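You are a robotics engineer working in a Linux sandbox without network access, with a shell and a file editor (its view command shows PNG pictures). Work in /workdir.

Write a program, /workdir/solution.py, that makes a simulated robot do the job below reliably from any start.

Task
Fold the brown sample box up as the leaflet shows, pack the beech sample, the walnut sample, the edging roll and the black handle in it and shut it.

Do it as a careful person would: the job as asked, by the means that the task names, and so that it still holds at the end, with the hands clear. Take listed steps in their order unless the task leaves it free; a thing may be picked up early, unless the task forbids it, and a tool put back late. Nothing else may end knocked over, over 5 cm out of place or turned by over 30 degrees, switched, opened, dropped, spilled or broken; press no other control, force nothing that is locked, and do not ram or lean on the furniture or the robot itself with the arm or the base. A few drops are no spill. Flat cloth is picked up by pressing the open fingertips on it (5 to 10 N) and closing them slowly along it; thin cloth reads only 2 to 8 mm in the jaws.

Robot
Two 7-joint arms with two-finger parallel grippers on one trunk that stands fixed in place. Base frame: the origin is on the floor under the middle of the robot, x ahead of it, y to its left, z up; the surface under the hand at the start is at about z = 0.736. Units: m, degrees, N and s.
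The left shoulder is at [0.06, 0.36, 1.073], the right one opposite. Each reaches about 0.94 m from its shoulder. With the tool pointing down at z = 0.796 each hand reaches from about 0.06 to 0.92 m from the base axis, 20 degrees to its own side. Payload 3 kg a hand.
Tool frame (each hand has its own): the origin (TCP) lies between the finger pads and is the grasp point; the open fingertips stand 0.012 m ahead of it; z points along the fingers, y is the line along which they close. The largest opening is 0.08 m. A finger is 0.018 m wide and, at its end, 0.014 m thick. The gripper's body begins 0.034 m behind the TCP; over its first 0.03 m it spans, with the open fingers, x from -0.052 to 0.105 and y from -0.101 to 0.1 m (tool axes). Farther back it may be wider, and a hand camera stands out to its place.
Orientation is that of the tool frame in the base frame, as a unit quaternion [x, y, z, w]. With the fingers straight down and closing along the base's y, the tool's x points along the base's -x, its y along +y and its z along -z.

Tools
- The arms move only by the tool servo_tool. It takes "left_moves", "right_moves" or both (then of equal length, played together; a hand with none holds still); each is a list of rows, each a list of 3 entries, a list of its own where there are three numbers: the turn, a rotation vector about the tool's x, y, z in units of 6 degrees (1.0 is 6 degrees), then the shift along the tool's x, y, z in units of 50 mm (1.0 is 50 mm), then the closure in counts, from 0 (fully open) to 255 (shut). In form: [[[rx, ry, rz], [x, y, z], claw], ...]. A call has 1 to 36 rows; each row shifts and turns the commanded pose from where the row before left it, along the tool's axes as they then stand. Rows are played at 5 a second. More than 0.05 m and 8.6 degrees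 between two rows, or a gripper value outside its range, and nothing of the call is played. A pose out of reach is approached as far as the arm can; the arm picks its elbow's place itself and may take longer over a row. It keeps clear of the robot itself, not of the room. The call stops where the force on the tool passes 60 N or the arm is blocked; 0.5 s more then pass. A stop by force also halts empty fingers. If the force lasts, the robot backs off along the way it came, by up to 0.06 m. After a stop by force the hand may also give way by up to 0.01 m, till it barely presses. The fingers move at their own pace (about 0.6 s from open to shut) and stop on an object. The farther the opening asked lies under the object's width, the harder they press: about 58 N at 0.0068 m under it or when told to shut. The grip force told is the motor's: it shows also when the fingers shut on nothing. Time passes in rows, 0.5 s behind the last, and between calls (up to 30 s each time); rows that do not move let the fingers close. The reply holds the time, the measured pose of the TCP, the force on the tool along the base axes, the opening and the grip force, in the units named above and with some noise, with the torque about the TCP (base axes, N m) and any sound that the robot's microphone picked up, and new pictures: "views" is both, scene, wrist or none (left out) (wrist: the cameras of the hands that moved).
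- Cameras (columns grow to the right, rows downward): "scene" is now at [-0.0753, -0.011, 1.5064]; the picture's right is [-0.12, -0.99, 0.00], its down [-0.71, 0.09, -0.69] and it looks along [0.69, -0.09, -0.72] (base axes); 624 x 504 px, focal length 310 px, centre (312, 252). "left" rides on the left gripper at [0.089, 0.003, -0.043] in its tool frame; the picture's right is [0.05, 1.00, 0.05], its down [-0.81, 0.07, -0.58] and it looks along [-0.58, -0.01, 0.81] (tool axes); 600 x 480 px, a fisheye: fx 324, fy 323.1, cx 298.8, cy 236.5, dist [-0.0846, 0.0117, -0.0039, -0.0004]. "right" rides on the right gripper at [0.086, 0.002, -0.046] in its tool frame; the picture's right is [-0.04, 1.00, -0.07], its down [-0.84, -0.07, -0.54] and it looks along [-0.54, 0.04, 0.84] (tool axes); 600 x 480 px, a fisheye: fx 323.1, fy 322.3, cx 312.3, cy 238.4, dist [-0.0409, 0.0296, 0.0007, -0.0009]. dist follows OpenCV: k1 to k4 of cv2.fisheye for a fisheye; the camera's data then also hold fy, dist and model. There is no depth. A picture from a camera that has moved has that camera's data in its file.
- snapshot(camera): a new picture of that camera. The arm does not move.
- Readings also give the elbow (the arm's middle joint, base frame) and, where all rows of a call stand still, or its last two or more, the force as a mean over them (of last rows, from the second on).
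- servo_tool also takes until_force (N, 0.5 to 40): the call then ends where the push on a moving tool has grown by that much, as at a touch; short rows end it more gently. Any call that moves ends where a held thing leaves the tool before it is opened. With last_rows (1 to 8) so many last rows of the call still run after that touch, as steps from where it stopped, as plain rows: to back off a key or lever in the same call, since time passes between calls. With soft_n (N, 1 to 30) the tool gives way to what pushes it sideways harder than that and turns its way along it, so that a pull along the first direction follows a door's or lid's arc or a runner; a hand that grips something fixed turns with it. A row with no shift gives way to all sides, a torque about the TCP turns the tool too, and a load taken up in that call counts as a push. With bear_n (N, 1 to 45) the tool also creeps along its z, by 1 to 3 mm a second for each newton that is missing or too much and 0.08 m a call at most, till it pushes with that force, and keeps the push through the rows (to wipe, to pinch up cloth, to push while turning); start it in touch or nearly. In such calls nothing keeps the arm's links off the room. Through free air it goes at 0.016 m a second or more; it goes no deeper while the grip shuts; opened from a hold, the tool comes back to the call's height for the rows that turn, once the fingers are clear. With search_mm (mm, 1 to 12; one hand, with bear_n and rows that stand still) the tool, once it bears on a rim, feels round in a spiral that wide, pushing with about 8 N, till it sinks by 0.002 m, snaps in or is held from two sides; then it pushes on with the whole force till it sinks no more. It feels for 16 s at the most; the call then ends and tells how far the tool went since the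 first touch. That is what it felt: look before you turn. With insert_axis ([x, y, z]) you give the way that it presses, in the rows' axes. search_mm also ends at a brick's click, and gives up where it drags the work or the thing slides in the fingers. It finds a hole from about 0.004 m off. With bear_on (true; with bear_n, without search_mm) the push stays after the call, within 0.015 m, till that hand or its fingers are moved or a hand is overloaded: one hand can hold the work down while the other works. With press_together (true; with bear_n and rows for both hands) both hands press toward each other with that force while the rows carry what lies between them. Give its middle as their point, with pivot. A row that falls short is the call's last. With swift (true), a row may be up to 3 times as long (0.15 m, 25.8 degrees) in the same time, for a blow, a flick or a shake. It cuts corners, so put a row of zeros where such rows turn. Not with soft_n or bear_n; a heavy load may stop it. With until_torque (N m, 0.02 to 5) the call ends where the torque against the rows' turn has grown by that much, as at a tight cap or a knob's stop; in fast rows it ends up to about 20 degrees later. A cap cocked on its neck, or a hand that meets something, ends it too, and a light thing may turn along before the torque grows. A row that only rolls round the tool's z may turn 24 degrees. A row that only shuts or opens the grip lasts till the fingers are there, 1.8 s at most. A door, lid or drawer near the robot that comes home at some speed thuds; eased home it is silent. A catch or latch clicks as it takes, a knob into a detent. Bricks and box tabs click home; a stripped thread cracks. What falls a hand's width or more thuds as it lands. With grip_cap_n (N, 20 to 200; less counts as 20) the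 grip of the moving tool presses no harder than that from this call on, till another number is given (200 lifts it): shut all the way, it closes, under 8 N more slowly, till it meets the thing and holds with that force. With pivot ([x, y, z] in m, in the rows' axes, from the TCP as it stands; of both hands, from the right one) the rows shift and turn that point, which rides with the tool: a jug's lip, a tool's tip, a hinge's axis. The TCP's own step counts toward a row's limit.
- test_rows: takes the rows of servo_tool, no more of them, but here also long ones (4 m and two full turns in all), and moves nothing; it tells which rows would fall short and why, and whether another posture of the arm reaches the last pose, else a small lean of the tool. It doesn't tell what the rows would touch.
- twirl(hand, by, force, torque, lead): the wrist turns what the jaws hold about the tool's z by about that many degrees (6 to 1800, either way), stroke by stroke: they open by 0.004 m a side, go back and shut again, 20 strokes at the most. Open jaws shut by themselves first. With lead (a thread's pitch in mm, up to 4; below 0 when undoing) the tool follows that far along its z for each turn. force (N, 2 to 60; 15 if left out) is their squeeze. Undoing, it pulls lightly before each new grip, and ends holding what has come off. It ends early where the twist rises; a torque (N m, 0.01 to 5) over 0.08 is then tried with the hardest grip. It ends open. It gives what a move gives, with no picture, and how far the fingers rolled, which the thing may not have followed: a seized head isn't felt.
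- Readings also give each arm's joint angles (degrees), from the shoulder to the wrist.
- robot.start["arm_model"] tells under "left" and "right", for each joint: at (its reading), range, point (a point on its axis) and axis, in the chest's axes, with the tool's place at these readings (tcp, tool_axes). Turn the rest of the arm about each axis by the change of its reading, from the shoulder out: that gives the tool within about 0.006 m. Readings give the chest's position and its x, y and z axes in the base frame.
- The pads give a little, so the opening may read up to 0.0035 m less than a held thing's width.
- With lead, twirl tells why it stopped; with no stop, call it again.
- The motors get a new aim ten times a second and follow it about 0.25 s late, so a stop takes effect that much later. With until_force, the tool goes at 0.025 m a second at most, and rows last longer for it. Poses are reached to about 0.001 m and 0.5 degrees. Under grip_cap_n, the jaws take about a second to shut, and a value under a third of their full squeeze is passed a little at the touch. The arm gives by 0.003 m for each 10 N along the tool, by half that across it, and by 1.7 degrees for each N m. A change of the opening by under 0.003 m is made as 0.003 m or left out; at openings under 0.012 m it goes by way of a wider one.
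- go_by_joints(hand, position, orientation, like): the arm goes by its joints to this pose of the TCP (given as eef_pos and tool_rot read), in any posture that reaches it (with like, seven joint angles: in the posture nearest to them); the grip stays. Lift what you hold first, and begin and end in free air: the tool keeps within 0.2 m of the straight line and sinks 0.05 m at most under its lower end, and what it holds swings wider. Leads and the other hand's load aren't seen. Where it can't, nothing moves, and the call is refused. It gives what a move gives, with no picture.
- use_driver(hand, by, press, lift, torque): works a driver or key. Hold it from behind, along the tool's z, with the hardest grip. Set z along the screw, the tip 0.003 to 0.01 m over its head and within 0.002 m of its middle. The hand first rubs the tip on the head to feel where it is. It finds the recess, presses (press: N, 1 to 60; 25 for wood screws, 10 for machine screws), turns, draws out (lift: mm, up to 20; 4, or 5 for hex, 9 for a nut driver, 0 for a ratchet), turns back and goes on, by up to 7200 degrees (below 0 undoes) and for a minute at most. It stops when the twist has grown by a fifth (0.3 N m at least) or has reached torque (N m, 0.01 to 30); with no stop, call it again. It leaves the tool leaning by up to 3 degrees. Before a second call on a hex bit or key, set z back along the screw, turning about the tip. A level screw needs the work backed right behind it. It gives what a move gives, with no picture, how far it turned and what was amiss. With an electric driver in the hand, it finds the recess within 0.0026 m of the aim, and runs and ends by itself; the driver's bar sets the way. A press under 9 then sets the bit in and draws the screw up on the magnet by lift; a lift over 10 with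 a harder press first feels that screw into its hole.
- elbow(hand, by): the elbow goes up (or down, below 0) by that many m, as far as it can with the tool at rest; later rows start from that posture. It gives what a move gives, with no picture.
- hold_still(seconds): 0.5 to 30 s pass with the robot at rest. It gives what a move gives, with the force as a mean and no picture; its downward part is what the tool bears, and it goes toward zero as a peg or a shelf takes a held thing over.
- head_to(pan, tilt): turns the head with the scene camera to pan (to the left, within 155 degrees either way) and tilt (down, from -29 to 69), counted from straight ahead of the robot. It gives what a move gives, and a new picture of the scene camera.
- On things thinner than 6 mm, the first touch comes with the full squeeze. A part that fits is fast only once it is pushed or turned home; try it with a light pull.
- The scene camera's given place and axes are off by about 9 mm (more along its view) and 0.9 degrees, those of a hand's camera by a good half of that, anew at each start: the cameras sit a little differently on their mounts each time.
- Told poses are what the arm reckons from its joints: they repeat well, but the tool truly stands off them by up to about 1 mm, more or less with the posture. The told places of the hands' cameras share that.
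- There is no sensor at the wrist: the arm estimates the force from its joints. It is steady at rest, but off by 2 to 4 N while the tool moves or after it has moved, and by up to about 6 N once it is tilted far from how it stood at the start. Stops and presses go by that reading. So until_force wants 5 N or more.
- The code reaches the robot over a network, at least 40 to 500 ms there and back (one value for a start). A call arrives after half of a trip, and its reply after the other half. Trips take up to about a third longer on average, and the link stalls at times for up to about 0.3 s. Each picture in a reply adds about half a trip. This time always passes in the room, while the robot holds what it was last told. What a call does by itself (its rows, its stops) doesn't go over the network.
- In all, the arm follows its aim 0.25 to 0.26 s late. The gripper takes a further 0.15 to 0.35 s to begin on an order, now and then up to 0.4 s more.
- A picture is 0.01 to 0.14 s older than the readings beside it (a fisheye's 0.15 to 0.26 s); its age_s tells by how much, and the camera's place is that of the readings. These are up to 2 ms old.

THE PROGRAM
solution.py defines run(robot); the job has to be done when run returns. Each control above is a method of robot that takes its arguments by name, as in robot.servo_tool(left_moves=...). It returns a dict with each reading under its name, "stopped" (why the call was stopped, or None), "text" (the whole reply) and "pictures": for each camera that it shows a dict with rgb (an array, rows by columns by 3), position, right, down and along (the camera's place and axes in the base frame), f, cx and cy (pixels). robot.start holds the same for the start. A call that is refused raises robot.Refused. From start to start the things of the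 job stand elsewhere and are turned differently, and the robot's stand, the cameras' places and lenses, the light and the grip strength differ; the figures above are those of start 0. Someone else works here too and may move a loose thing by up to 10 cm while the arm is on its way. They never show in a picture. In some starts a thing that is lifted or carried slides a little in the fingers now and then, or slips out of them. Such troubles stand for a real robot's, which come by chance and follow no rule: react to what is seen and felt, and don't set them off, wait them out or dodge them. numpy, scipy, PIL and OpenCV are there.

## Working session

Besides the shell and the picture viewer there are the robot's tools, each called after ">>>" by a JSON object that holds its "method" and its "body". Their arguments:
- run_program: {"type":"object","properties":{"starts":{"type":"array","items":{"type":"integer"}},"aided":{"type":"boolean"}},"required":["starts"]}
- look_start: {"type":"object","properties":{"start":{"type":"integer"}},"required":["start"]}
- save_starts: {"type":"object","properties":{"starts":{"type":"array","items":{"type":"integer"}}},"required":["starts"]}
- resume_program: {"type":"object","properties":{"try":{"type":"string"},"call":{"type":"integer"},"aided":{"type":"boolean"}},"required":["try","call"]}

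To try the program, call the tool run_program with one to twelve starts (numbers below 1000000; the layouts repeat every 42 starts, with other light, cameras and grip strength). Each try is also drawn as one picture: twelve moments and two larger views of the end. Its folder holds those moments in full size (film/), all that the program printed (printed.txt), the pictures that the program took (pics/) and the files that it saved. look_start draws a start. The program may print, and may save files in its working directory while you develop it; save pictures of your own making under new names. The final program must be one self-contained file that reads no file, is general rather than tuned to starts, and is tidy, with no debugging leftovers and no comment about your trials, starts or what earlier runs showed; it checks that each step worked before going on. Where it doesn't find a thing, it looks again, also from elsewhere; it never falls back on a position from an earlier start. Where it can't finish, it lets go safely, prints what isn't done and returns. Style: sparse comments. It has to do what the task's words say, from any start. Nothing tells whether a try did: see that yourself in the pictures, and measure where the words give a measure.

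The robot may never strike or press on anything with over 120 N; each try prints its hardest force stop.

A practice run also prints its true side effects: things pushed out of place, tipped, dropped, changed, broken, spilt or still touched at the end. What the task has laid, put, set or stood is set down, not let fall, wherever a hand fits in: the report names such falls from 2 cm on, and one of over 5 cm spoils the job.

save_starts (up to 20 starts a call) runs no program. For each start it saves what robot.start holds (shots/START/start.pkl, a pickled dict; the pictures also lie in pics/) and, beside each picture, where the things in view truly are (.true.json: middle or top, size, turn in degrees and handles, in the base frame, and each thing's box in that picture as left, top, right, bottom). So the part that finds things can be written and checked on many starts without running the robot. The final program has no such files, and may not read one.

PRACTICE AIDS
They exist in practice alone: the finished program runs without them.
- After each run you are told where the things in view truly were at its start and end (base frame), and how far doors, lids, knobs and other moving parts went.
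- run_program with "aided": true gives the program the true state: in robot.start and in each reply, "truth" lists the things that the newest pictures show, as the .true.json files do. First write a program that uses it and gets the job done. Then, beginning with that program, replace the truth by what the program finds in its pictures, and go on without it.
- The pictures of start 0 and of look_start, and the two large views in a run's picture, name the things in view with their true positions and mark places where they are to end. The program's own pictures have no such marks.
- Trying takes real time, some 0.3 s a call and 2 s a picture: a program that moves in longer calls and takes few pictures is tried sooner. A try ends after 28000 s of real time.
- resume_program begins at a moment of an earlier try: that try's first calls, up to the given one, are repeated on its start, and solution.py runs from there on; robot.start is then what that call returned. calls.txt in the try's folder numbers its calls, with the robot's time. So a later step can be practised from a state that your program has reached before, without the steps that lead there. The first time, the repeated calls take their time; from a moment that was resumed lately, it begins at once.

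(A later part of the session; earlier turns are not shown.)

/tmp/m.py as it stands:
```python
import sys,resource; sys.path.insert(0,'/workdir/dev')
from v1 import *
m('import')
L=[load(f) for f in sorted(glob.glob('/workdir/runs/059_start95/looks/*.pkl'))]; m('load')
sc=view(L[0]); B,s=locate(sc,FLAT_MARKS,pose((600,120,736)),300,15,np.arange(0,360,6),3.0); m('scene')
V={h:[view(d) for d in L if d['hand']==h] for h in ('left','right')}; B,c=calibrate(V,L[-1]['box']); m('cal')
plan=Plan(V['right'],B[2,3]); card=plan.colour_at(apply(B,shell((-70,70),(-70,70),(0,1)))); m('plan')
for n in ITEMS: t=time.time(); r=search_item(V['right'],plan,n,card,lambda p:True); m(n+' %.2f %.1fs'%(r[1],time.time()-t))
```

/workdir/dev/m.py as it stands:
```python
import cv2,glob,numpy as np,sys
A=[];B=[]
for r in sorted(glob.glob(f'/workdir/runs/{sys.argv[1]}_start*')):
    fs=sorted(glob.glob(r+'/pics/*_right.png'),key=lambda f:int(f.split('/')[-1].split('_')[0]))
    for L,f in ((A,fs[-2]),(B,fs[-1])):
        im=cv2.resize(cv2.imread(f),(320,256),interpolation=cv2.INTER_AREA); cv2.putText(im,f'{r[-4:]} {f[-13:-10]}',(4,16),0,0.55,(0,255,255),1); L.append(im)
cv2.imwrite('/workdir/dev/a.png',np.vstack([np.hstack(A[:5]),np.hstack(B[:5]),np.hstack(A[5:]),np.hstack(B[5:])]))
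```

View /workdir/dev/a.png

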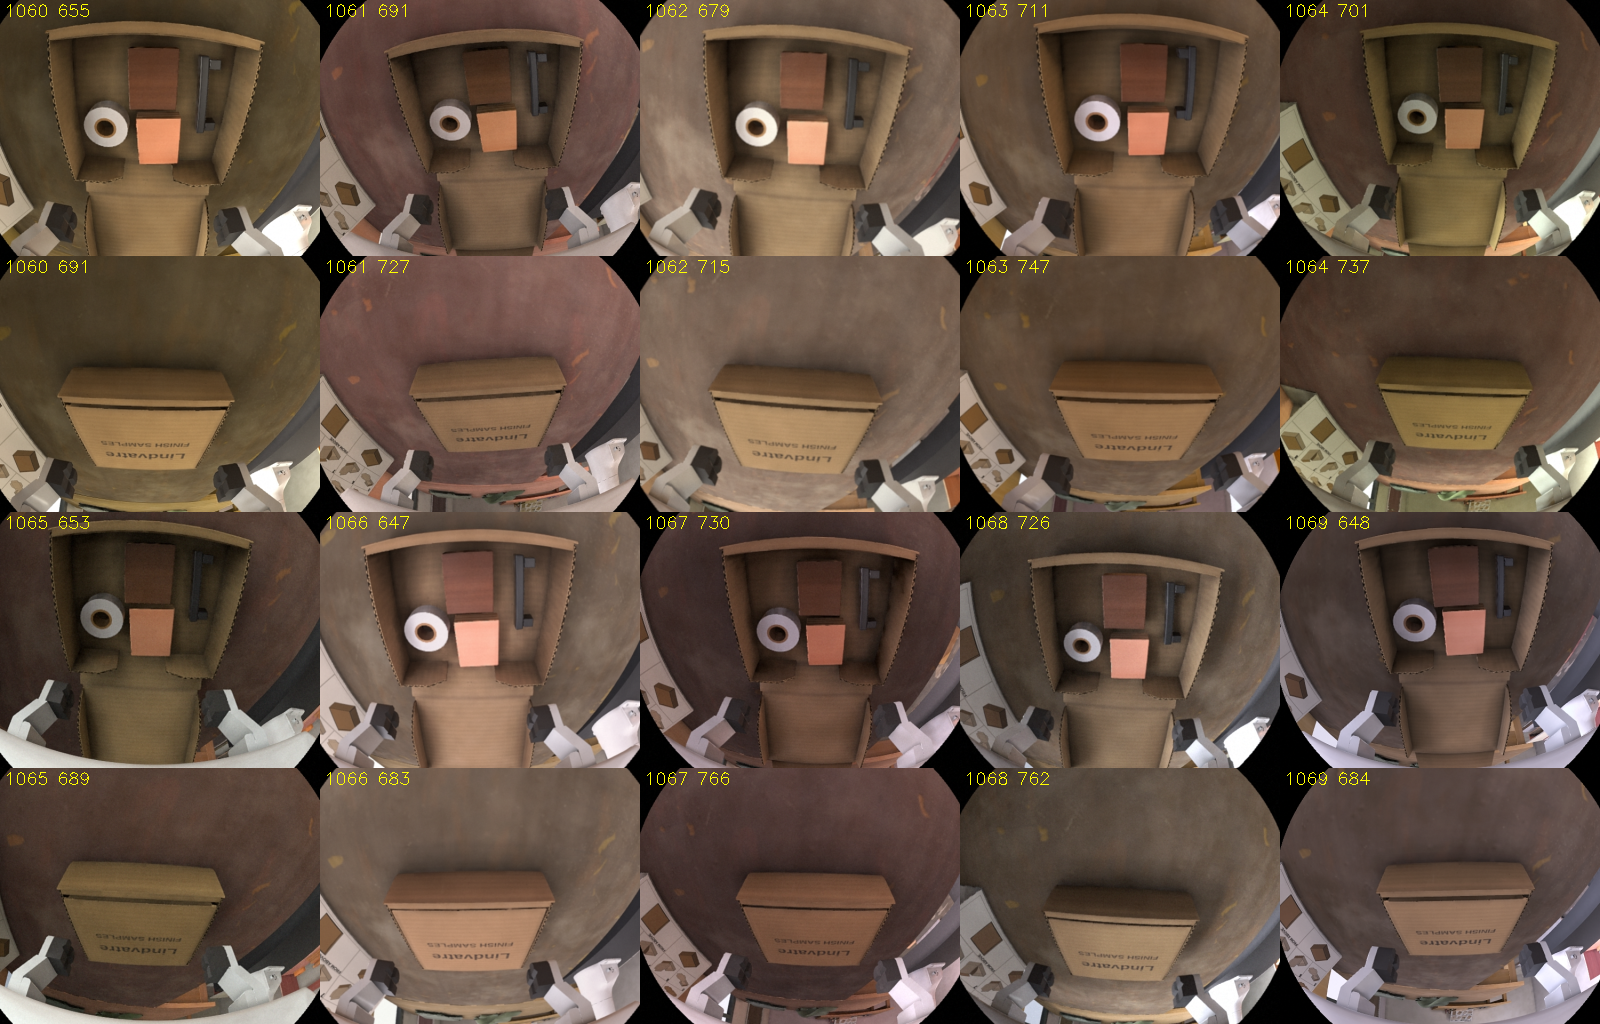

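>>> {"method": "run_program", "body": {"starts": [1070,1071,1072,1073,1074,1075,1076,1077,1078,1079,1080,1081]}}

```text
start 1070: the program ran to its end; ended at 1136 s after 683 calls; force stops 0; side effects: none; picture: runs/118_start1070/film.png
truly, at the start (base frame, m): brown sample box middle [0.655, 0.138, 0.745], turned 34.0 degrees; beech sample middle [0.715, -0.136, 0.753], turned -19.0 degrees; brown sample box inside top [0.654, 0.14, 0.746], turned 34.0 degrees; walnut sample middle [0.609, -0.125, 0.753], turned -4.0 degrees; edging roll middle [0.875, -0.163, 0.753], turned -17.0 degrees; black handle middle [0.505, -0.01, 0.75], turned 9.0 degrees; brown sample box back wall middle [0.596, 0.227, 0.745], turned to -0.0 degrees (shut 90.0, open 0.0); brown sample box lid middle [0.539, 0.31, 0.745], turned to 0.0 degrees (shut 90.0, open 0.0); brown sample box right back ear middle [0.688, 0.288, 0.745], turned to 0.0 degrees (shut 90.0, open 0.0); brown sample box right lid wing middle [0.622, 0.369, 0.745], turned to 0.0 degrees (shut 90.0, open 0.0); aerial coupler middle [0.481, -0.445, 0.762], turned -97.0 degrees; large grommet cover middle [0.549, -0.466, 0.761], turned -97.0 degrees; brown sample box left lid wing middle [0.454, 0.257, 0.745], turned to 0.0 degrees (shut 90.0, open 0.0); brown sample box left back ear middle [0.504, 0.164, 0.745], turned to 0.0 degrees (shut 90.0, open 0.0); large grommet middle [0.634, -0.476, 0.758], turned -97.0 degrees; brown sample box lid flap middle [0.486, 0.391, 0.745], turned to 0.0 degrees (shut 90.0, open 0.0)
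truly, at the end (base frame, m): aerial coupler middle [0.481, -0.445, 0.762], turned -97.0 degrees; large grommet cover middle [0.549, -0.466, 0.761], turned -97.0 degrees; large grommet middle [0.634, -0.476, 0.758], turned -97.0 degrees; leaflet middle [0.758, -0.817, 0.876], turned -86.0 degrees
truly, parts that move: brown sample box back wall turns from 90 (shut) to 0 (open) degrees: -0 at the start, -1.4 to 90.5 on the way, 87.4 at the end; brown sample box lid turns from 90 (shut) to 0 (open) degrees: 0 at the start, -2.8 to 92.4 on the way, 92.4 at the end; brown sample box right back ear turns from 90 (shut) to 0 (open) degrees: 0 at the start, -56.9 to 152.4 on the way, 89.8 at the end; brown sample box right lid wing turns from 90 (shut) to 0 (open) degrees: 0 at the start, 0 to 155 on the way, 91.7 at the end; brown sample box left lid wing turns from 90 (shut) to 0 (open) degrees: 0 at the start, 0 to 155.5 on the way, 91.9 at the end; brown sample box left back ear turns from 90 (shut) to 0 (open) degrees: 0 at the start, -61.6 to 152.6 on the way, 89.8 at the end; brown sample box lid flap turns from 90 (shut) to 0 (open) degrees: 0 at the start, -0.4 to 105.8 on the way, 87.2 at the end; brown sample box right side turns from 90 (shut) to 0 (open) degrees: 0 at the start, 0 to 154.2 on the way, 91.5 at the end
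The box is folded, packed and shut.

start 1071: the program ran to its end; ended at 1295 s after 701 calls; force stops 0; side effects: none; picture: runs/118_start1071/film.png
truly, at the start (base frame, m): brown sample box middle [0.664, 0.164, 0.736], turned 49.0 degrees; beech sample middle [0.64, -0.154, 0.744], turned 100.0 degrees; brown sample box inside top [0.662, 0.165, 0.738], turned 49.0 degrees; walnut sample middle [0.859, -0.021, 0.744], turned -130.0 degrees; edging roll middle [0.636, -0.044, 0.744], turned -147.0 degrees; black handle middle [0.759, -0.015, 0.744], turned -48.0 degrees; brown sample box left lid wing middle [0.439, 0.226, 0.736], turned to 0.0 degrees (shut 90.0, open 0.0); brown sample box lid middle [0.507, 0.3, 0.736], turned to 0.0 degrees (shut 90.0, open 0.0); brown sample box left back ear middle [0.511, 0.15, 0.736], turned to 0.0 degrees (shut 90.0, open 0.0); brown sample box back wall middle [0.584, 0.234, 0.736], turned to 0.0 degrees (shut 90.0, open 0.0); brown sample box lid flap middle [0.435, 0.364, 0.736], turned to 0.0 degrees (shut 90.0, open 0.0); brown sample box right lid wing middle [0.571, 0.378, 0.736], turned to 0.0 degrees (shut 90.0, open 0.0); brown sample box left side middle [0.591, 0.08, 0.736], turned to 0.0 degrees (shut 90.0, open 0.0); brown sample box right back ear middle [0.657, 0.317, 0.736], turned to 0.0 degrees (shut 90.0, open 0.0); aerial coupler middle [0.606, -0.434, 0.753], turned -85.0 degrees; brown sample box right side middle [0.737, 0.248, 0.736], turned to -0.0 degrees (shut 90.0, open 0.0)
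truly, at the end (base frame, m): aerial coupler middle [0.606, -0.434, 0.753], turned -85.0 degrees; large grommet cover middle [0.677, -0.439, 0.752], turned -85.0 degrees; large grommet middle [0.762, -0.431, 0.749], turned -85.0 degrees
truly, parts that move: brown sample box left lid wing turns from 90 (shut) to 0 (open) degrees: 0 at the start, 0 to 155.4 on the way, 91.8 at the end; brown sample box lid turns from 90 (shut) to 0 (open) degrees: 0 at the start, -2.7 to 92 on the way, 92 at the end; brown sample box left back ear turns from 90 (shut) to 0 (open) degrees: 0 at the start, -59.9 to 153.9 on the way, 89.5 at the end; brown sample box back wall turns from 90 (shut) to 0 (open) degrees: 0 at the start, -1.4 to 90.5 on the way, 87.4 at the end; brown sample box lid flap turns from 90 (shut) to 0 (open) degrees: 0 at the start, -0.2 to 107.6 on the way, 87.6 at the end; brown sample box right lid wing turns from 90 (shut) to 0 (open) degrees: 0 at the start, 0 to 155.8 on the way, 91.7 at the end; brown sample box left side turns from 90 (shut) to 0 (open) degrees: 0 at the start, 0 to 155.1 on the way, 90.9 at the end; brown sample box right back ear turns from 90 (shut) to 0 (open) degrees: 0 at the start, -44.9 to 152.9 on the way, 89.5 at the end
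The box is folded, packed and shut.

start 1072: the program ran to its end; ended at 1200 s after 632 calls; force stops 0; side effects: none; picture: runs/118_start1072/film.png
truly, at the start (base frame, m): brown sample box middle [0.682, 0.057, 0.75], turned 9.0 degrees; beech sample middle [0.715, -0.166, 0.758], turned -117.0 degrees; brown sample box inside top [0.682, 0.059, 0.752], turned 9.0 degrees; walnut sample middle [0.63, -0.243, 0.758], turned -172.0 degrees; edging roll middle [0.784, -0.365, 0.758], turned 155.0 degrees; black handle middle [0.822, -0.254, 0.755], turned 66.0 degrees; brown sample box left back ear middle [0.556, 0.144, 0.75], turned to 0.0 degrees (shut 90.0, open 0.0); brown sample box left side middle [0.572, 0.039, 0.75], turned to 0.0 degrees (shut 90.0, open 0.0); brown sample box left lid wing middle [0.549, 0.249, 0.75], turned to 0.0 degrees (shut 90.0, open 0.0); brown sample box back wall middle [0.665, 0.162, 0.75], turned to -0.0 degrees (shut 90.0, open 0.0); brown sample box lid middle [0.649, 0.262, 0.75], turned to 0.0 degrees (shut 90.0, open 0.0); brown sample box left front ear middle [0.589, -0.067, 0.75], turned to -0.0 degrees (shut 90.0, open 0.0); brown sample box front wall middle [0.699, -0.048, 0.75], turned to -0.0 degrees (shut 90.0, open 0.0); brown sample box right back ear middle [0.775, 0.179, 0.75], turned to 0.0 degrees (shut 90.0, open 0.0); brown sample box lid flap middle [0.634, 0.357, 0.75], turned to 0.0 degrees (shut 90.0, open 0.0); brown sample box wall top middle [0.703, -0.075, 0.75], turned to -0.0 degrees (shut 90.0, open 0.0)
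truly, at the end (base frame, m): brown sample box inside top [0.548, 0.066, 0.752], turned 10.0 degrees; aerial coupler middle [0.516, -0.613, 0.767], turned -92.0 degrees; large grommet cover middle [0.586, -0.627, 0.766], turned -92.0 degrees; large grommet middle [0.671, -0.631, 0.763], turned -92.0 degrees
truly, parts that move: brown sample box left back ear turns from 90 (shut) to 0 (open) degrees: 0 at the start, -65.2 to 153.6 on the way, 89.5 at the end; brown sample box left side turns from 90 (shut) to 0 (open) degrees: 0 at the start, 0 to 156.7 on the way, 90.5 at the end; brown sample box left lid wing turns from 90 (shut) to 0 (open) degrees: 0 at the start, 0 to 153 on the way, 90 at the end; brown sample box back wall turns from 90 (shut) to 0 (open) degrees: -0 at the start, -1.3 to 90.5 on the way, 87.3 at the end; brown sample box lid turns from 90 (shut) to 0 (open) degrees: 0 at the start, -2.9 to 91.8 on the way, 91.8 at the end; brown sample box left front ear turns from 90 (shut) to 0 (open) degrees: -0 at the start, -65.3 to 147.9 on the way, 89.6 at the end; brown sample box front wall turns from 90 (shut) to 0 (open) degrees: -0 at the start, -0 to 90.9 on the way, 89.4 at the end; brown sample box right back ear turns from 90 (shut) to 0 (open) degrees: 0 at the start, -55.3 to 153.4 on the way, 89.5 at the end
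The box is folded, packed and shut.

start 1073: the program ran to its end; ended at 1179 s after 653 calls; force stops 0; side effects: none; picture: runs/118_start1073/film.png
truly, at the start (base frame, m): brown sample box middle [0.71, 0.0, 0.74], turned -14.0 degrees; beech sample middle [0.531, -0.37, 0.748], turned 174.0 degrees; brown sample box inside top [0.711, 0.002, 0.742], turned -14.0 degrees; walnut sample middle [0.707, -0.427, 0.748], turned 120.0 degrees; edging roll middle [0.775, -0.346, 0.749], turned 97.0 degrees; black handle middle [0.628, -0.273, 0.744], turned 62.0 degrees; brown sample box left side middle [0.603, 0.028, 0.74], turned to 0.0 degrees (shut 90.0, open 0.0); brown sample box left back ear middle [0.629, 0.13, 0.74], turned to 0.0 degrees (shut 90.0, open 0.0); brown sample box left front ear middle [0.576, -0.076, 0.74], turned to -0.0 degrees (shut 90.0, open 0.0); brown sample box back wall middle [0.737, 0.103, 0.74], turned to -0.0 degrees (shut 90.0, open 0.0); brown sample box front wall middle [0.684, -0.103, 0.74], turned to -0.0 degrees (shut 90.0, open 0.0); brown sample box wall top middle [0.677, -0.13, 0.74], turned to -0.0 degrees (shut 90.0, open 0.0); brown sample box inner wall middle [0.67, -0.156, 0.74], turned to 0.0 degrees (shut 90.0, open 0.0); brown sample box left lid wing middle [0.665, 0.229, 0.74], turned to 0.0 degrees (shut 90.0, open 0.0); brown sample box right side middle [0.818, -0.028, 0.74], turned to 0.0 degrees (shut 90.0, open 0.0); aerial coupler middle [0.572, -0.65, 0.757], turned -92.0 degrees
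truly, at the end (base frame, m): brown sample box middle [0.546, 0.065, 0.74], turned 10.0 degrees; brown sample box inside top [0.546, 0.067, 0.742], turned 10.0 degrees; aerial coupler middle [0.572, -0.65, 0.757], turned -92.0 degrees; large grommet cover middle [0.642, -0.665, 0.756], turned -92.0 degrees; large grommet middle [0.726, -0.668, 0.753], turned -92.0 degrees
truly, parts that move: brown sample box left side turns from 90 (shut) to 0 (open) degrees: 0 at the start, 0 to 153 on the way, 90.9 at the end; brown sample box left back ear turns from 90 (shut) to 0 (open) degrees: 0 at the start, -52.8 to 153.3 on the way, 89.5 at the end; brown sample box left front ear turns from 90 (shut) to 0 (open) degrees: -0 at the start, -52.8 to 147.9 on the way, 89.6 at the end; brown sample box back wall turns from 90 (shut) to 0 (open) degrees: -0 at the start, -1.4 to 90.5 on the way, 87.4 at the end; brown sample box front wall turns from 90 (shut) to 0 (open) degrees: -0 at the start, -0 to 91.1 on the way, 89.4 at the end; brown sample box wall top turns from 90 (shut) to 0 (open) degrees: -0 at the start, -0 to 97.5 on the way, 90.2 at the end; brown sample box inner wall turns from 90 (shut) to 0 (open) degrees: 0 at the start, 0 to 110.1 on the way, 89 at the end; brown sample box left lid wing turns from 90 (shut) to 0 (open) degrees: 0 at the start, 0 to 153 on the way, 90.3 at the end
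The box is folded, packed and shut.

start 1074: the program ran to its end; ended at 1366 s after 699 calls; force stops 0; side effects: none; picture: runs/118_start1074/film.png
truly, at the start (base frame, m): brown sample box middle [0.614, 0.277, 0.74], turned -3.0 degrees; beech sample middle [0.753, 0.001, 0.747], turned -169.0 degrees; brown sample box inside top [0.614, 0.279, 0.742], turned -3.0 degrees; walnut sample middle [0.867, -0.045, 0.747], turned -135.0 degrees; edging roll middle [0.494, 0.027, 0.748], turned 172.0 degrees; black handle middle [0.623, -0.176, 0.745], turned 14.0 degrees; brown sample box left side middle [0.503, 0.283, 0.74], turned to 0.0 degrees (shut 90.0, open 0.0); brown sample box left back ear middle [0.509, 0.389, 0.74], turned to 0.0 degrees (shut 90.0, open 0.0); brown sample box back wall middle [0.62, 0.383, 0.74], turned to -0.0 degrees (shut 90.0, open 0.0); brown sample box left front ear middle [0.497, 0.176, 0.74], turned to -0.0 degrees (shut 90.0, open 0.0); brown sample box front wall middle [0.608, 0.171, 0.74], turned to -0.0 degrees (shut 90.0, open 0.0); brown sample box left lid wing middle [0.525, 0.493, 0.74], turned to 0.0 degrees (shut 90.0, open 0.0); brown sample box wall top middle [0.607, 0.143, 0.74], turned to -0.0 degrees (shut 90.0, open 0.0); brown sample box lid middle [0.626, 0.484, 0.74], turned to 0.0 degrees (shut 90.0, open 0.0); brown sample box right side middle [0.725, 0.271, 0.74], turned to 0.0 degrees (shut 90.0, open 0.0); brown sample box inner wall middle [0.605, 0.116, 0.74], turned to 0.0 degrees (shut 90.0, open 0.0)
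truly, at the end (base frame, m): brown sample box middle [0.544, 0.062, 0.74], turned 10.0 degrees; aerial coupler middle [0.496, -0.365, 0.757], turned -94.0 degrees; large grommet cover middle [0.565, -0.381, 0.756], turned -94.0 degrees; large grommet middle [0.649, -0.387, 0.753], turned -94.0 degrees
truly, parts that move: brown sample box left side turns from 90 (shut) to 0 (open) degrees: 0 at the start, 0 to 154 on the way, 90.4 at the end; brown sample box left back ear turns from 90 (shut) to 0 (open) degrees: 0 at the start, -56.3 to 152.8 on the way, 89.4 at the end; brown sample box back wall turns from 90 (shut) to 0 (open) degrees: -0 at the start, -1.4 to 90.5 on the way, 87.4 at the end; brown sample box left front ear turns from 90 (shut) to 0 (open) degrees: -0 at the start, -56.4 to 147.5 on the way, 89.6 at the end; brown sample box front wall turns from 90 (shut) to 0 (open) degrees: -0 at the start, -0 to 91 on the way, 89.4 at the end; brown sample box left lid wing turns from 90 (shut) to 0 (open) degrees: 0 at the start, 0 to 153.2 on the way, 90.6 at the end; brown sample box wall top turns from 90 (shut) to 0 (open) degrees: -0 at the start, -0 to 98 on the way, 91 at the end; brown sample box lid turns from 90 (shut) to 0 (open) degrees: 0 at the start, -3 to 92.3 on the way, 92.3 at the end
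The box is folded, packed and shut.

start 1075: the program ran to its end; ended at 1255 s after 642 calls; force stops 0; side effects: none; picture: runs/118_start1075/film.png
truly, at the start (base frame, m): brown sample box middle [0.663, 0.19, 0.738], turned -3.0 degrees; beech sample middle [0.528, -0.047, 0.745], turned -48.0 degrees; brown sample box inside top [0.663, 0.192, 0.739], turned -3.0 degrees; walnut sample middle [0.661, -0.295, 0.745], turned 111.0 degrees; edging roll middle [0.784, -0.119, 0.745], turned -170.0 degrees; black handle middle [0.597, -0.173, 0.742], turned -88.0 degrees; brown sample box back wall middle [0.668, 0.296, 0.738], turned to -0.0 degrees (shut 90.0, open 0.0); brown sample box left back ear middle [0.558, 0.302, 0.738], turned to 0.0 degrees (shut 90.0, open 0.0); brown sample box left side middle [0.552, 0.196, 0.738], turned to 0.0 degrees (shut 90.0, open 0.0); brown sample box lid middle [0.674, 0.397, 0.738], turned to 0.0 degrees (shut 90.0, open 0.0); brown sample box left lid wing middle [0.573, 0.406, 0.738], turned to 0.0 degrees (shut 90.0, open 0.0); brown sample box right back ear middle [0.779, 0.29, 0.738], turned to 0.0 degrees (shut 90.0, open 0.0); leaflet middle [0.906, 0.222, 0.869], turned -86.0 degrees; brown sample box right side middle [0.774, 0.184, 0.738], turned to 0.0 degrees (shut 90.0, open 0.0); aerial coupler middle [0.535, -0.51, 0.755], turned -86.0 degrees; brown sample box right lid wing middle [0.775, 0.395, 0.738], turned to 0.0 degrees (shut 90.0, open 0.0)
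truly, at the end (base frame, m): aerial coupler middle [0.535, -0.51, 0.755], turned -86.0 degrees; large grommet cover middle [0.606, -0.517, 0.754], turned -86.0 degrees; large grommet middle [0.691, -0.511, 0.751], turned -86.0 degrees
truly, parts that move: brown sample box back wall turns from 90 (shut) to 0 (open) degrees: -0 at the start, -1.4 to 90.5 on the way, 87.4 at the end; brown sample box left back ear turns from 90 (shut) to 0 (open) degrees: 0 at the start, -57.7 to 154.2 on the way, 89.9 at the end; brown sample box left side turns from 90 (shut) to 0 (open) degrees: 0 at the start, 0 to 154.4 on the way, 90.5 at the end; brown sample box lid turns from 90 (shut) to 0 (open) degrees: 0 at the start, -2.7 to 92.3 on the way, 92.3 at the end; brown sample box left lid wing turns from 90 (shut) to 0 (open) degrees: 0 at the start, 0 to 154.2 on the way, 91.3 at the end; brown sample box right back ear turns from 90 (shut) to 0 (open) degrees: 0 at the start, -56 to 154.2 on the way, 90.1 at the end; brown sample box right side turns from 90 (shut) to 0 (open) degrees: 0 at the start, 0 to 153.9 on the way, 91.5 at the end; brown sample box right lid wing turns from 90 (shut) to 0 (open) degrees: 0 at the start, 0 to 154.7 on the way, 91.6 at the end
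The box is folded, packed and shut.

start 1076: the program ran to its end; ended at 1199 s after 652 calls; force stops 0; side effects: none; picture: runs/118_start1076/film.png
truly, at the start (base frame, m): brown sample box middle [0.478, 0.223, 0.746], turned -13.0 degrees; beech sample middle [0.766, -0.003, 0.753], turned 34.0 degrees; brown sample box inside top [0.478, 0.224, 0.748], turned -13.0 degrees; walnut sample middle [0.632, -0.061, 0.753], turned -143.0 degrees; edging roll middle [0.761, -0.104, 0.755], turned -14.0 degrees; black handle middle [0.633, -0.177, 0.751], turned 78.0 degrees; brown sample box right back ear middle [0.61, 0.3, 0.746], turned to 0.0 degrees (shut 90.0, open 0.0); brown sample box back wall middle [0.502, 0.326, 0.746], turned to -0.0 degrees (shut 90.0, open 0.0); brown sample box right side middle [0.586, 0.197, 0.746], turned to 0.0 degrees (shut 90.0, open 0.0); brown sample box right lid wing middle [0.625, 0.404, 0.746], turned to 0.0 degrees (shut 90.0, open 0.0); brown sample box lid middle [0.526, 0.424, 0.746], turned to 0.0 degrees (shut 90.0, open 0.0); brown sample box left back ear middle [0.394, 0.351, 0.746], turned to 0.0 degrees (shut 90.0, open 0.0); brown sample box right front ear middle [0.561, 0.092, 0.746], turned to -0.0 degrees (shut 90.0, open 0.0); brown sample box lid flap middle [0.548, 0.518, 0.746], turned to 0.0 degrees (shut 90.0, open 0.0); brown sample box left lid wing middle [0.428, 0.451, 0.746], turned to 0.0 degrees (shut 90.0, open 0.0); brown sample box front wall middle [0.453, 0.119, 0.746], turned to -0.0 degrees (shut 90.0, open 0.0)
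truly, at the end (base frame, m): brown sample box inside top [0.547, 0.065, 0.748], turned 10.0 degrees; aerial coupler middle [0.484, -0.431, 0.764], turned -92.0 degrees; large grommet cover middle [0.554, -0.446, 0.763], turned -92.0 degrees; large grommet middle [0.639, -0.449, 0.76], turned -92.0 degrees
truly, parts that move: brown sample box right back ear turns from 90 (shut) to 0 (open) degrees: 0 at the start, -58.5 to 154.2 on the way, 89.5 at the end; brown sample box back wall turns from 90 (shut) to 0 (open) degrees: -0 at the start, -1.3 to 90.5 on the way, 87.4 at the end; brown sample box right side turns from 90 (shut) to 0 (open) degrees: 0 at the start, 0 to 154.6 on the way, 91.5 at the end; brown sample box right lid wing turns from 90 (shut) to 0 (open) degrees: 0 at the start, 0 to 152.8 on the way, 90.2 at the end; brown sample box lid turns from 90 (shut) to 0 (open) degrees: 0 at the start, -2.2 to 92.2 on the way, 92.2 at the end; brown sample box left back ear turns from 90 (shut) to 0 (open) degrees: 0 at the start, -65 to 154.9 on the way, 89.5 at the end; brown sample box right front ear turns from 90 (shut) to 0 (open) degrees: -0 at the start, -58.5 to 148.8 on the way, 89.6 at the end; brown sample box lid flap turns from 90 (shut) to 0 (open) degrees: 0 at the start, -0.5 to 103.8 on the way, 87.4 at the end
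The box is folded, packed and shut.

start 1077: the program ran to its end; ended at 1216 s after 632 calls; force stops 0; side effects: none; picture: runs/118_start1077/film.png
truly, at the start (base frame, m): brown sample box middle [0.626, -0.001, 0.734], turned 108.0 degrees; beech sample middle [0.608, -0.248, 0.742], turned -6.0 degrees; brown sample box inside top [0.625, -0.001, 0.736], turned 108.0 degrees; walnut sample middle [0.695, -0.217, 0.742], turned -144.0 degrees; edging roll middle [0.931, -0.292, 0.742], turned -111.0 degrees; black handle middle [0.781, -0.301, 0.739], turned 50.0 degrees; brown sample box right back ear middle [0.491, 0.073, 0.734], turned to 0.0 degrees (shut 90.0, open 0.0); brown sample box right side middle [0.592, 0.105, 0.734], turned to 0.0 degrees (shut 90.0, open 0.0); brown sample box back wall middle [0.525, -0.033, 0.734], turned to -0.0 degrees (shut 90.0, open 0.0); brown sample box right lid wing middle [0.395, 0.031, 0.734], turned to 0.0 degrees (shut 90.0, open 0.0); brown sample box lid middle [0.429, -0.064, 0.734], turned to 0.0 degrees (shut 90.0, open 0.0); brown sample box right front ear middle [0.694, 0.138, 0.734], turned to -0.0 degrees (shut 90.0, open 0.0); brown sample box front wall middle [0.727, 0.032, 0.734], turned to -0.0 degrees (shut 90.0, open 0.0); brown sample box left lid wing middle [0.457, -0.161, 0.734], turned to 0.0 degrees (shut 90.0, open 0.0); brown sample box left back ear middle [0.56, -0.139, 0.734], turned to 0.0 degrees (shut 90.0, open 0.0); brown sample box left side middle [0.66, -0.106, 0.734], turned to 0.0 degrees (shut 90.0, open 0.0)
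truly, at the end (base frame, m): brown sample box inside top [0.548, 0.067, 0.736], turned 10.0 degrees; aerial coupler middle [0.574, -0.62, 0.751], turned -92.0 degrees; large grommet cover middle [0.643, -0.635, 0.75], turned -92.0 degrees; large grommet middle [0.728, -0.638, 0.747], turned -92.0 degrees
truly, parts that move: brown sample box right back ear turns from 90 (shut) to 0 (open) degrees: 0 at the start, -58.8 to 155.4 on the way, 89.5 at the end; brown sample box right side turns from 90 (shut) to 0 (open) degrees: 0 at the start, 0 to 154.7 on the way, 91.5 at the end; brown sample box back wall turns from 90 (shut) to 0 (open) degrees: -0 at the start, -1.3 to 90.6 on the way, 87.4 at the end; brown sample box right lid wing turns from 90 (shut) to 0 (open) degrees: 0 at the start, 0 to 156.5 on the way, 92.5 at the end; brown sample box lid turns from 90 (shut) to 0 (open) degrees: 0 at the start, -2.7 to 92.2 on the way, 92.2 at the end; brown sample box right front ear turns from 90 (shut) to 0 (open) degrees: -0 at the start, -58.9 to 147.9 on the way, 89.6 at the end; brown sample box front wall turns from 90 (shut) to 0 (open) degrees: -0 at the start, -0 to 90.8 on the way, 89.4 at the end; brown sample box left lid wing turns from 90 (shut) to 0 (open) degrees: 0 at the start, 0 to 155.2 on the way, 91.6 at the end
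The box is folded, packed and shut.

start 1078: the program ran to its end; ended at 1125 s after 658 calls; force stops 0; side effects: none; picture: runs/118_start1078/film.png
truly, at the start (base frame, m): brown sample box middle [0.597, 0.133, 0.732], turned 136.0 degrees; beech sample middle [0.838, -0.144, 0.74], turned -122.0 degrees; brown sample box inside top [0.596, 0.132, 0.733], turned 136.0 degrees; walnut sample middle [0.715, -0.109, 0.74], turned 87.0 degrees; edging roll middle [0.673, -0.18, 0.74], turned -9.0 degrees; black handle middle [0.846, -0.243, 0.737], turned -112.0 degrees; brown sample box front wall middle [0.671, 0.21, 0.732], turned to -0.0 degrees (shut 90.0, open 0.0); brown sample box right side middle [0.517, 0.211, 0.732], turned to 0.0 degrees (shut 90.0, open 0.0); brown sample box wall top middle [0.69, 0.23, 0.732], turned to -0.0 degrees (shut 90.0, open 0.0); brown sample box right front ear middle [0.592, 0.288, 0.732], turned to -0.0 degrees (shut 90.0, open 0.0); brown sample box left side middle [0.677, 0.056, 0.732], turned to 0.0 degrees (shut 90.0, open 0.0); brown sample box inner wall middle [0.709, 0.25, 0.732], turned to 0.0 degrees (shut 90.0, open 0.0); brown sample box back wall middle [0.523, 0.057, 0.732], turned to -0.0 degrees (shut 90.0, open 0.0); brown sample box left front ear middle [0.752, 0.134, 0.732], turned to -0.0 degrees (shut 90.0, open 0.0); brown sample box right back ear middle [0.444, 0.134, 0.732], turned to 0.0 degrees (shut 90.0, open 0.0); brown sample box left back ear middle [0.603, -0.02, 0.732], turned to 0.0 degrees (shut 90.0, open 0.0)
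truly, at the end (base frame, m): brown sample box middle [0.547, 0.065, 0.732], turned 10.0 degrees; aerial coupler middle [0.559, -0.527, 0.749], turned -92.0 degrees; large grommet cover middle [0.628, -0.542, 0.748], turned -92.0 degrees; large grommet middle [0.713, -0.545, 0.745], turned -92.0 degrees
truly, parts that move: brown sample box front wall turns from 90 (shut) to 0 (open) degrees: -0 at the start, -0 to 90.8 on the way, 89.4 at the end; brown sample box right side turns from 90 (shut) to 0 (open) degrees: 0 at the start, 0 to 153.6 on the way, 91.5 at the end; brown sample box wall top turns from 90 (shut) to 0 (open) degrees: -0 at the start, -0 to 97.4 on the way, 90.2 at the end; brown sample box right front ear turns from 90 (shut) to 0 (open) degrees: -0 at the start, -55 to 145.4 on the way, 89.6 at the end; brown sample box left side turns from 90 (shut) to 0 (open) degrees: 0 at the start, 0 to 154.7 on the way, 90.8 at the end; brown sample box inner wall turns from 90 (shut) to 0 (open) degrees: 0 at the start, 0 to 109.7 on the way, 88.9 at the end; brown sample box back wall turns from 90 (shut) to 0 (open) degrees: -0 at the start, -1.3 to 90.5 on the way, 87.3 at the end; brown sample box left front ear turns from 90 (shut) to 0 (open) degrees: -0 at the start, -58.7 to 148 on the way, 89.6 at the end
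The box is folded, packed and shut.

start 1079: the program ran to its end; ended at 1347 s after 652 calls; force stops 0; side effects: none; picture: runs/118_start1079/film.png
truly, at the start (base frame, m): brown sample box middle [0.629, 0.287, 0.75], turned 37.0 degrees; beech sample middle [0.748, -0.072, 0.757], turned 94.0 degrees; brown sample box inside top [0.628, 0.288, 0.751], turned 37.0 degrees; walnut sample middle [0.62, -0.081, 0.757], turned 103.0 degrees; edging roll middle [0.802, -0.145, 0.757], turned 158.0 degrees; black handle middle [0.653, -0.195, 0.755], turned -63.0 degrees; brown sample box front wall middle [0.693, 0.201, 0.75], turned to -0.0 degrees (shut 90.0, open 0.0); brown sample box left side middle [0.54, 0.22, 0.75], turned to 0.0 degrees (shut 90.0, open 0.0); brown sample box wall top middle [0.709, 0.179, 0.75], turned to -0.0 degrees (shut 90.0, open 0.0); brown sample box left front ear middle [0.604, 0.134, 0.75], turned to -0.0 degrees (shut 90.0, open 0.0); brown sample box inner wall middle [0.726, 0.157, 0.75], turned to 0.0 degrees (shut 90.0, open 0.0); brown sample box back wall middle [0.566, 0.372, 0.75], turned to -0.0 degrees (shut 90.0, open 0.0); brown sample box right side middle [0.719, 0.353, 0.75], turned to 0.0 degrees (shut 90.0, open 0.0); brown sample box right front ear middle [0.782, 0.267, 0.75], turned to -0.0 degrees (shut 90.0, open 0.0); brown sample box left back ear middle [0.477, 0.305, 0.75], turned to 0.0 degrees (shut 90.0, open 0.0); brown sample box right back ear middle [0.655, 0.438, 0.75], turned to 0.0 degrees (shut 90.0, open 0.0)
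truly, at the end (base frame, m): brown sample box middle [0.547, 0.063, 0.75], turned 9.0 degrees; aerial coupler middle [0.502, -0.43, 0.767], turned -92.0 degrees; large grommet cover middle [0.572, -0.444, 0.766], turned -92.0 degrees; large grommet middle [0.657, -0.446, 0.763], turned -92.0 degrees
truly, parts that move: brown sample box front wall turns from 90 (shut) to 0 (open) degrees: -0 at the start, -0 to 90.9 on the way, 89.4 at the end; brown sample box left side turns from 90 (shut) to 0 (open) degrees: 0 at the start, 0 to 153.7 on the way, 90.3 at the end; brown sample box wall top turns from 90 (shut) to 0 (open) degrees: -0 at the start, -0 to 98.2 on the way, 92.5 at the end; brown sample box left front ear turns from 90 (shut) to 0 (open) degrees: -0 at the start, -55.5 to 149 on the way, 89.6 at the end; brown sample box inner wall turns from 90 (shut) to 0 (open) degrees: 0 at the start, 0 to 104.5 on the way, 86.7 at the end; brown sample box back wall turns from 90 (shut) to 0 (open) degrees: -0 at the start, -1.4 to 90.5 on the way, 87.4 at the end; brown sample box right side turns from 90 (shut) to 0 (open) degrees: 0 at the start, 0 to 153.3 on the way, 91 at the end; brown sample box right front ear turns from 90 (shut) to 0 (open) degrees: -0 at the start, -54 to 150.6 on the way, 89.6 at the end
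The box is folded, packed and shut.

start 1080: the program ran to its end; ended at 1278 s after 611 calls; force stops 0; side effects: none; picture: runs/118_start1080/film.png
truly, at the start (base frame, m): brown sample box middle [0.654, 0.046, 0.737], turned 2.0 degrees; beech sample middle [0.742, -0.326, 0.744], turned 57.0 degrees; brown sample box inside top [0.654, 0.048, 0.738], turned 2.0 degrees; walnut sample middle [0.636, -0.358, 0.744], turned 70.0 degrees; edging roll middle [0.817, -0.154, 0.745], turned -56.0 degrees; black handle middle [0.74, -0.255, 0.741], turned 79.0 degrees; brown sample box left back ear middle [0.539, 0.147, 0.737], turned to 0.0 degrees (shut 90.0, open 0.0); brown sample box left lid wing middle [0.545, 0.252, 0.737], turned to 0.0 degrees (shut 90.0, open 0.0); brown sample box back wall middle [0.65, 0.152, 0.737], turned to -0.0 degrees (shut 90.0, open 0.0); brown sample box left side middle [0.543, 0.041, 0.737], turned to 0.0 degrees (shut 90.0, open 0.0); brown sample box lid middle [0.646, 0.253, 0.737], turned to 0.0 degrees (shut 90.0, open 0.0); brown sample box lid flap middle [0.642, 0.349, 0.737], turned to 0.0 degrees (shut 90.0, open 0.0); brown sample box right back ear middle [0.761, 0.156, 0.737], turned to 0.0 degrees (shut 90.0, open 0.0); brown sample box right lid wing middle [0.746, 0.26, 0.737], turned to 0.0 degrees (shut 90.0, open 0.0); brown sample box left front ear middle [0.548, -0.066, 0.737], turned to -0.0 degrees (shut 90.0, open 0.0); brown sample box right side middle [0.765, 0.051, 0.737], turned to 0.0 degrees (shut 90.0, open 0.0)
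truly, at the end (base frame, m): brown sample box middle [0.547, 0.065, 0.737], turned 10.0 degrees; brown sample box inside top [0.547, 0.067, 0.738], turned 10.0 degrees; aerial coupler middle [0.567, -0.58, 0.754], turned -91.0 degrees; large grommet cover middle [0.636, -0.594, 0.753], turned -91.0 degrees; large grommet middle [0.721, -0.596, 0.75], turned -91.0 degrees
truly, parts that move: brown sample box left back ear turns from 90 (shut) to 0 (open) degrees: 0 at the start, -62.8 to 154.4 on the way, 89.5 at the end; brown sample box left lid wing turns from 90 (shut) to 0 (open) degrees: 0 at the start, 0 to 154.4 on the way, 91.1 at the end; brown sample box back wall turns from 90 (shut) to 0 (open) degrees: -0 at the start, -1.3 to 90.5 on the way, 87.4 at the end; brown sample box left side turns from 90 (shut) to 0 (open) degrees: 0 at the start, 0 to 155.9 on the way, 91.2 at the end; brown sample box lid turns from 90 (shut) to 0 (open) degrees: 0 at the start, -2.8 to 91.8 on the way, 91.8 at the end; brown sample box lid flap turns from 90 (shut) to 0 (open) degrees: 0 at the start, -0.2 to 104.1 on the way, 87.7 at the end; brown sample box right back ear turns from 90 (shut) to 0 (open) degrees: 0 at the start, -49.4 to 153.2 on the way, 89.5 at the end; brown sample box right lid wing turns from 90 (shut) to 0 (open) degrees: 0 at the start, 0 to 153 on the way, 90.5 at the end
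The box is folded, packed and shut.

start 1081: the program ran to its end; ended at 1305 s after 695 calls; force stops 0; side effects: none; picture: runs/118_start1081/film.png
truly, at the start (base frame, m): brown sample box middle [0.585, 0.226, 0.732], turned 132.0 degrees; beech sample middle [0.586, -0.101, 0.74], turned 32.0 degrees; brown sample box inside top [0.583, 0.225, 0.734], turned 132.0 degrees; walnut sample middle [0.839, -0.223, 0.74], turned -91.0 degrees; edging roll middle [0.586, -0.192, 0.741], turned 72.0 degrees; black handle middle [0.656, 0.006, 0.737], turned 70.0 degrees; brown sample box back wall middle [0.505, 0.155, 0.732], turned to -0.0 degrees (shut 90.0, open 0.0); brown sample box right back ear middle [0.432, 0.239, 0.732], turned to 0.0 degrees (shut 90.0, open 0.0); brown sample box lid middle [0.43, 0.088, 0.732], turned to 0.0 degrees (shut 90.0, open 0.0); brown sample box left back ear middle [0.579, 0.072, 0.732], turned to 0.0 degrees (shut 90.0, open 0.0); brown sample box right side middle [0.511, 0.309, 0.732], turned to 0.0 degrees (shut 90.0, open 0.0); brown sample box left side middle [0.658, 0.143, 0.732], turned to 0.0 degrees (shut 90.0, open 0.0); brown sample box right lid wing middle [0.36, 0.161, 0.732], turned to 0.0 degrees (shut 90.0, open 0.0); brown sample box left lid wing middle [0.494, 0.011, 0.732], turned to 0.0 degrees (shut 90.0, open 0.0); brown sample box front wall middle [0.664, 0.296, 0.732], turned to -0.0 degrees (shut 90.0, open 0.0); brown sample box lid flap middle [0.357, 0.024, 0.732], turned to 0.0 degrees (shut 90.0, open 0.0)
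truly, at the end (base frame, m): aerial coupler middle [0.609, -0.5, 0.749], turned -83.0 degrees; large grommet cover middle [0.68, -0.503, 0.748], turned -83.0 degrees; large grommet middle [0.765, -0.493, 0.745], turned -83.0 degrees
truly, parts that move: brown sample box back wall turns from 90 (shut) to 0 (open) degrees: -0 at the start, -1.4 to 90.6 on the way, 87.5 at the end; brown sample box right back ear turns from 90 (shut) to 0 (open) degrees: 0 at the start, -58.9 to 155.2 on the way, 89.5 at the end; brown sample box lid turns from 90 (shut) to 0 (open) degrees: 0 at the start, -2.1 to 93.7 on the way, 93.7 at the end; brown sample box left back ear turns from 90 (shut) to 0 (open) degrees: 0 at the start, -36.9 to 153.6 on the way, 89.5 at the end; brown sample box right side turns from 90 (shut) to 0 (open) degrees: 0 at the start, 0 to 154.7 on the way, 91.5 at the end; brown sample box left side turns from 90 (shut) to 0 (open) degrees: 0 at the start, 0 to 148.9 on the way, 90.8 at the end; brown sample box right lid wing turns from 90 (shut) to 0 (open) degrees: 0 at the start, 0 to 155.2 on the way, 91.3 at the end; brown sample box left lid wing turns from 90 (shut) to 0 (open) degrees: 0 at the start, 0 to 152.2 on the way, 89.7 at the end
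The box is folded, packed and shut.
```

```bash
cd /workdir && sed 's/\[:5\]/[:6]/g; s/\[5:\]/[6:]/g; s/(320,256)/(280,224)/' dev/m.py > dev/m12.py && python3 dev/m12.py 118 && cmp solution.py dev/solution_115.py && echo same
```

```text
same
```

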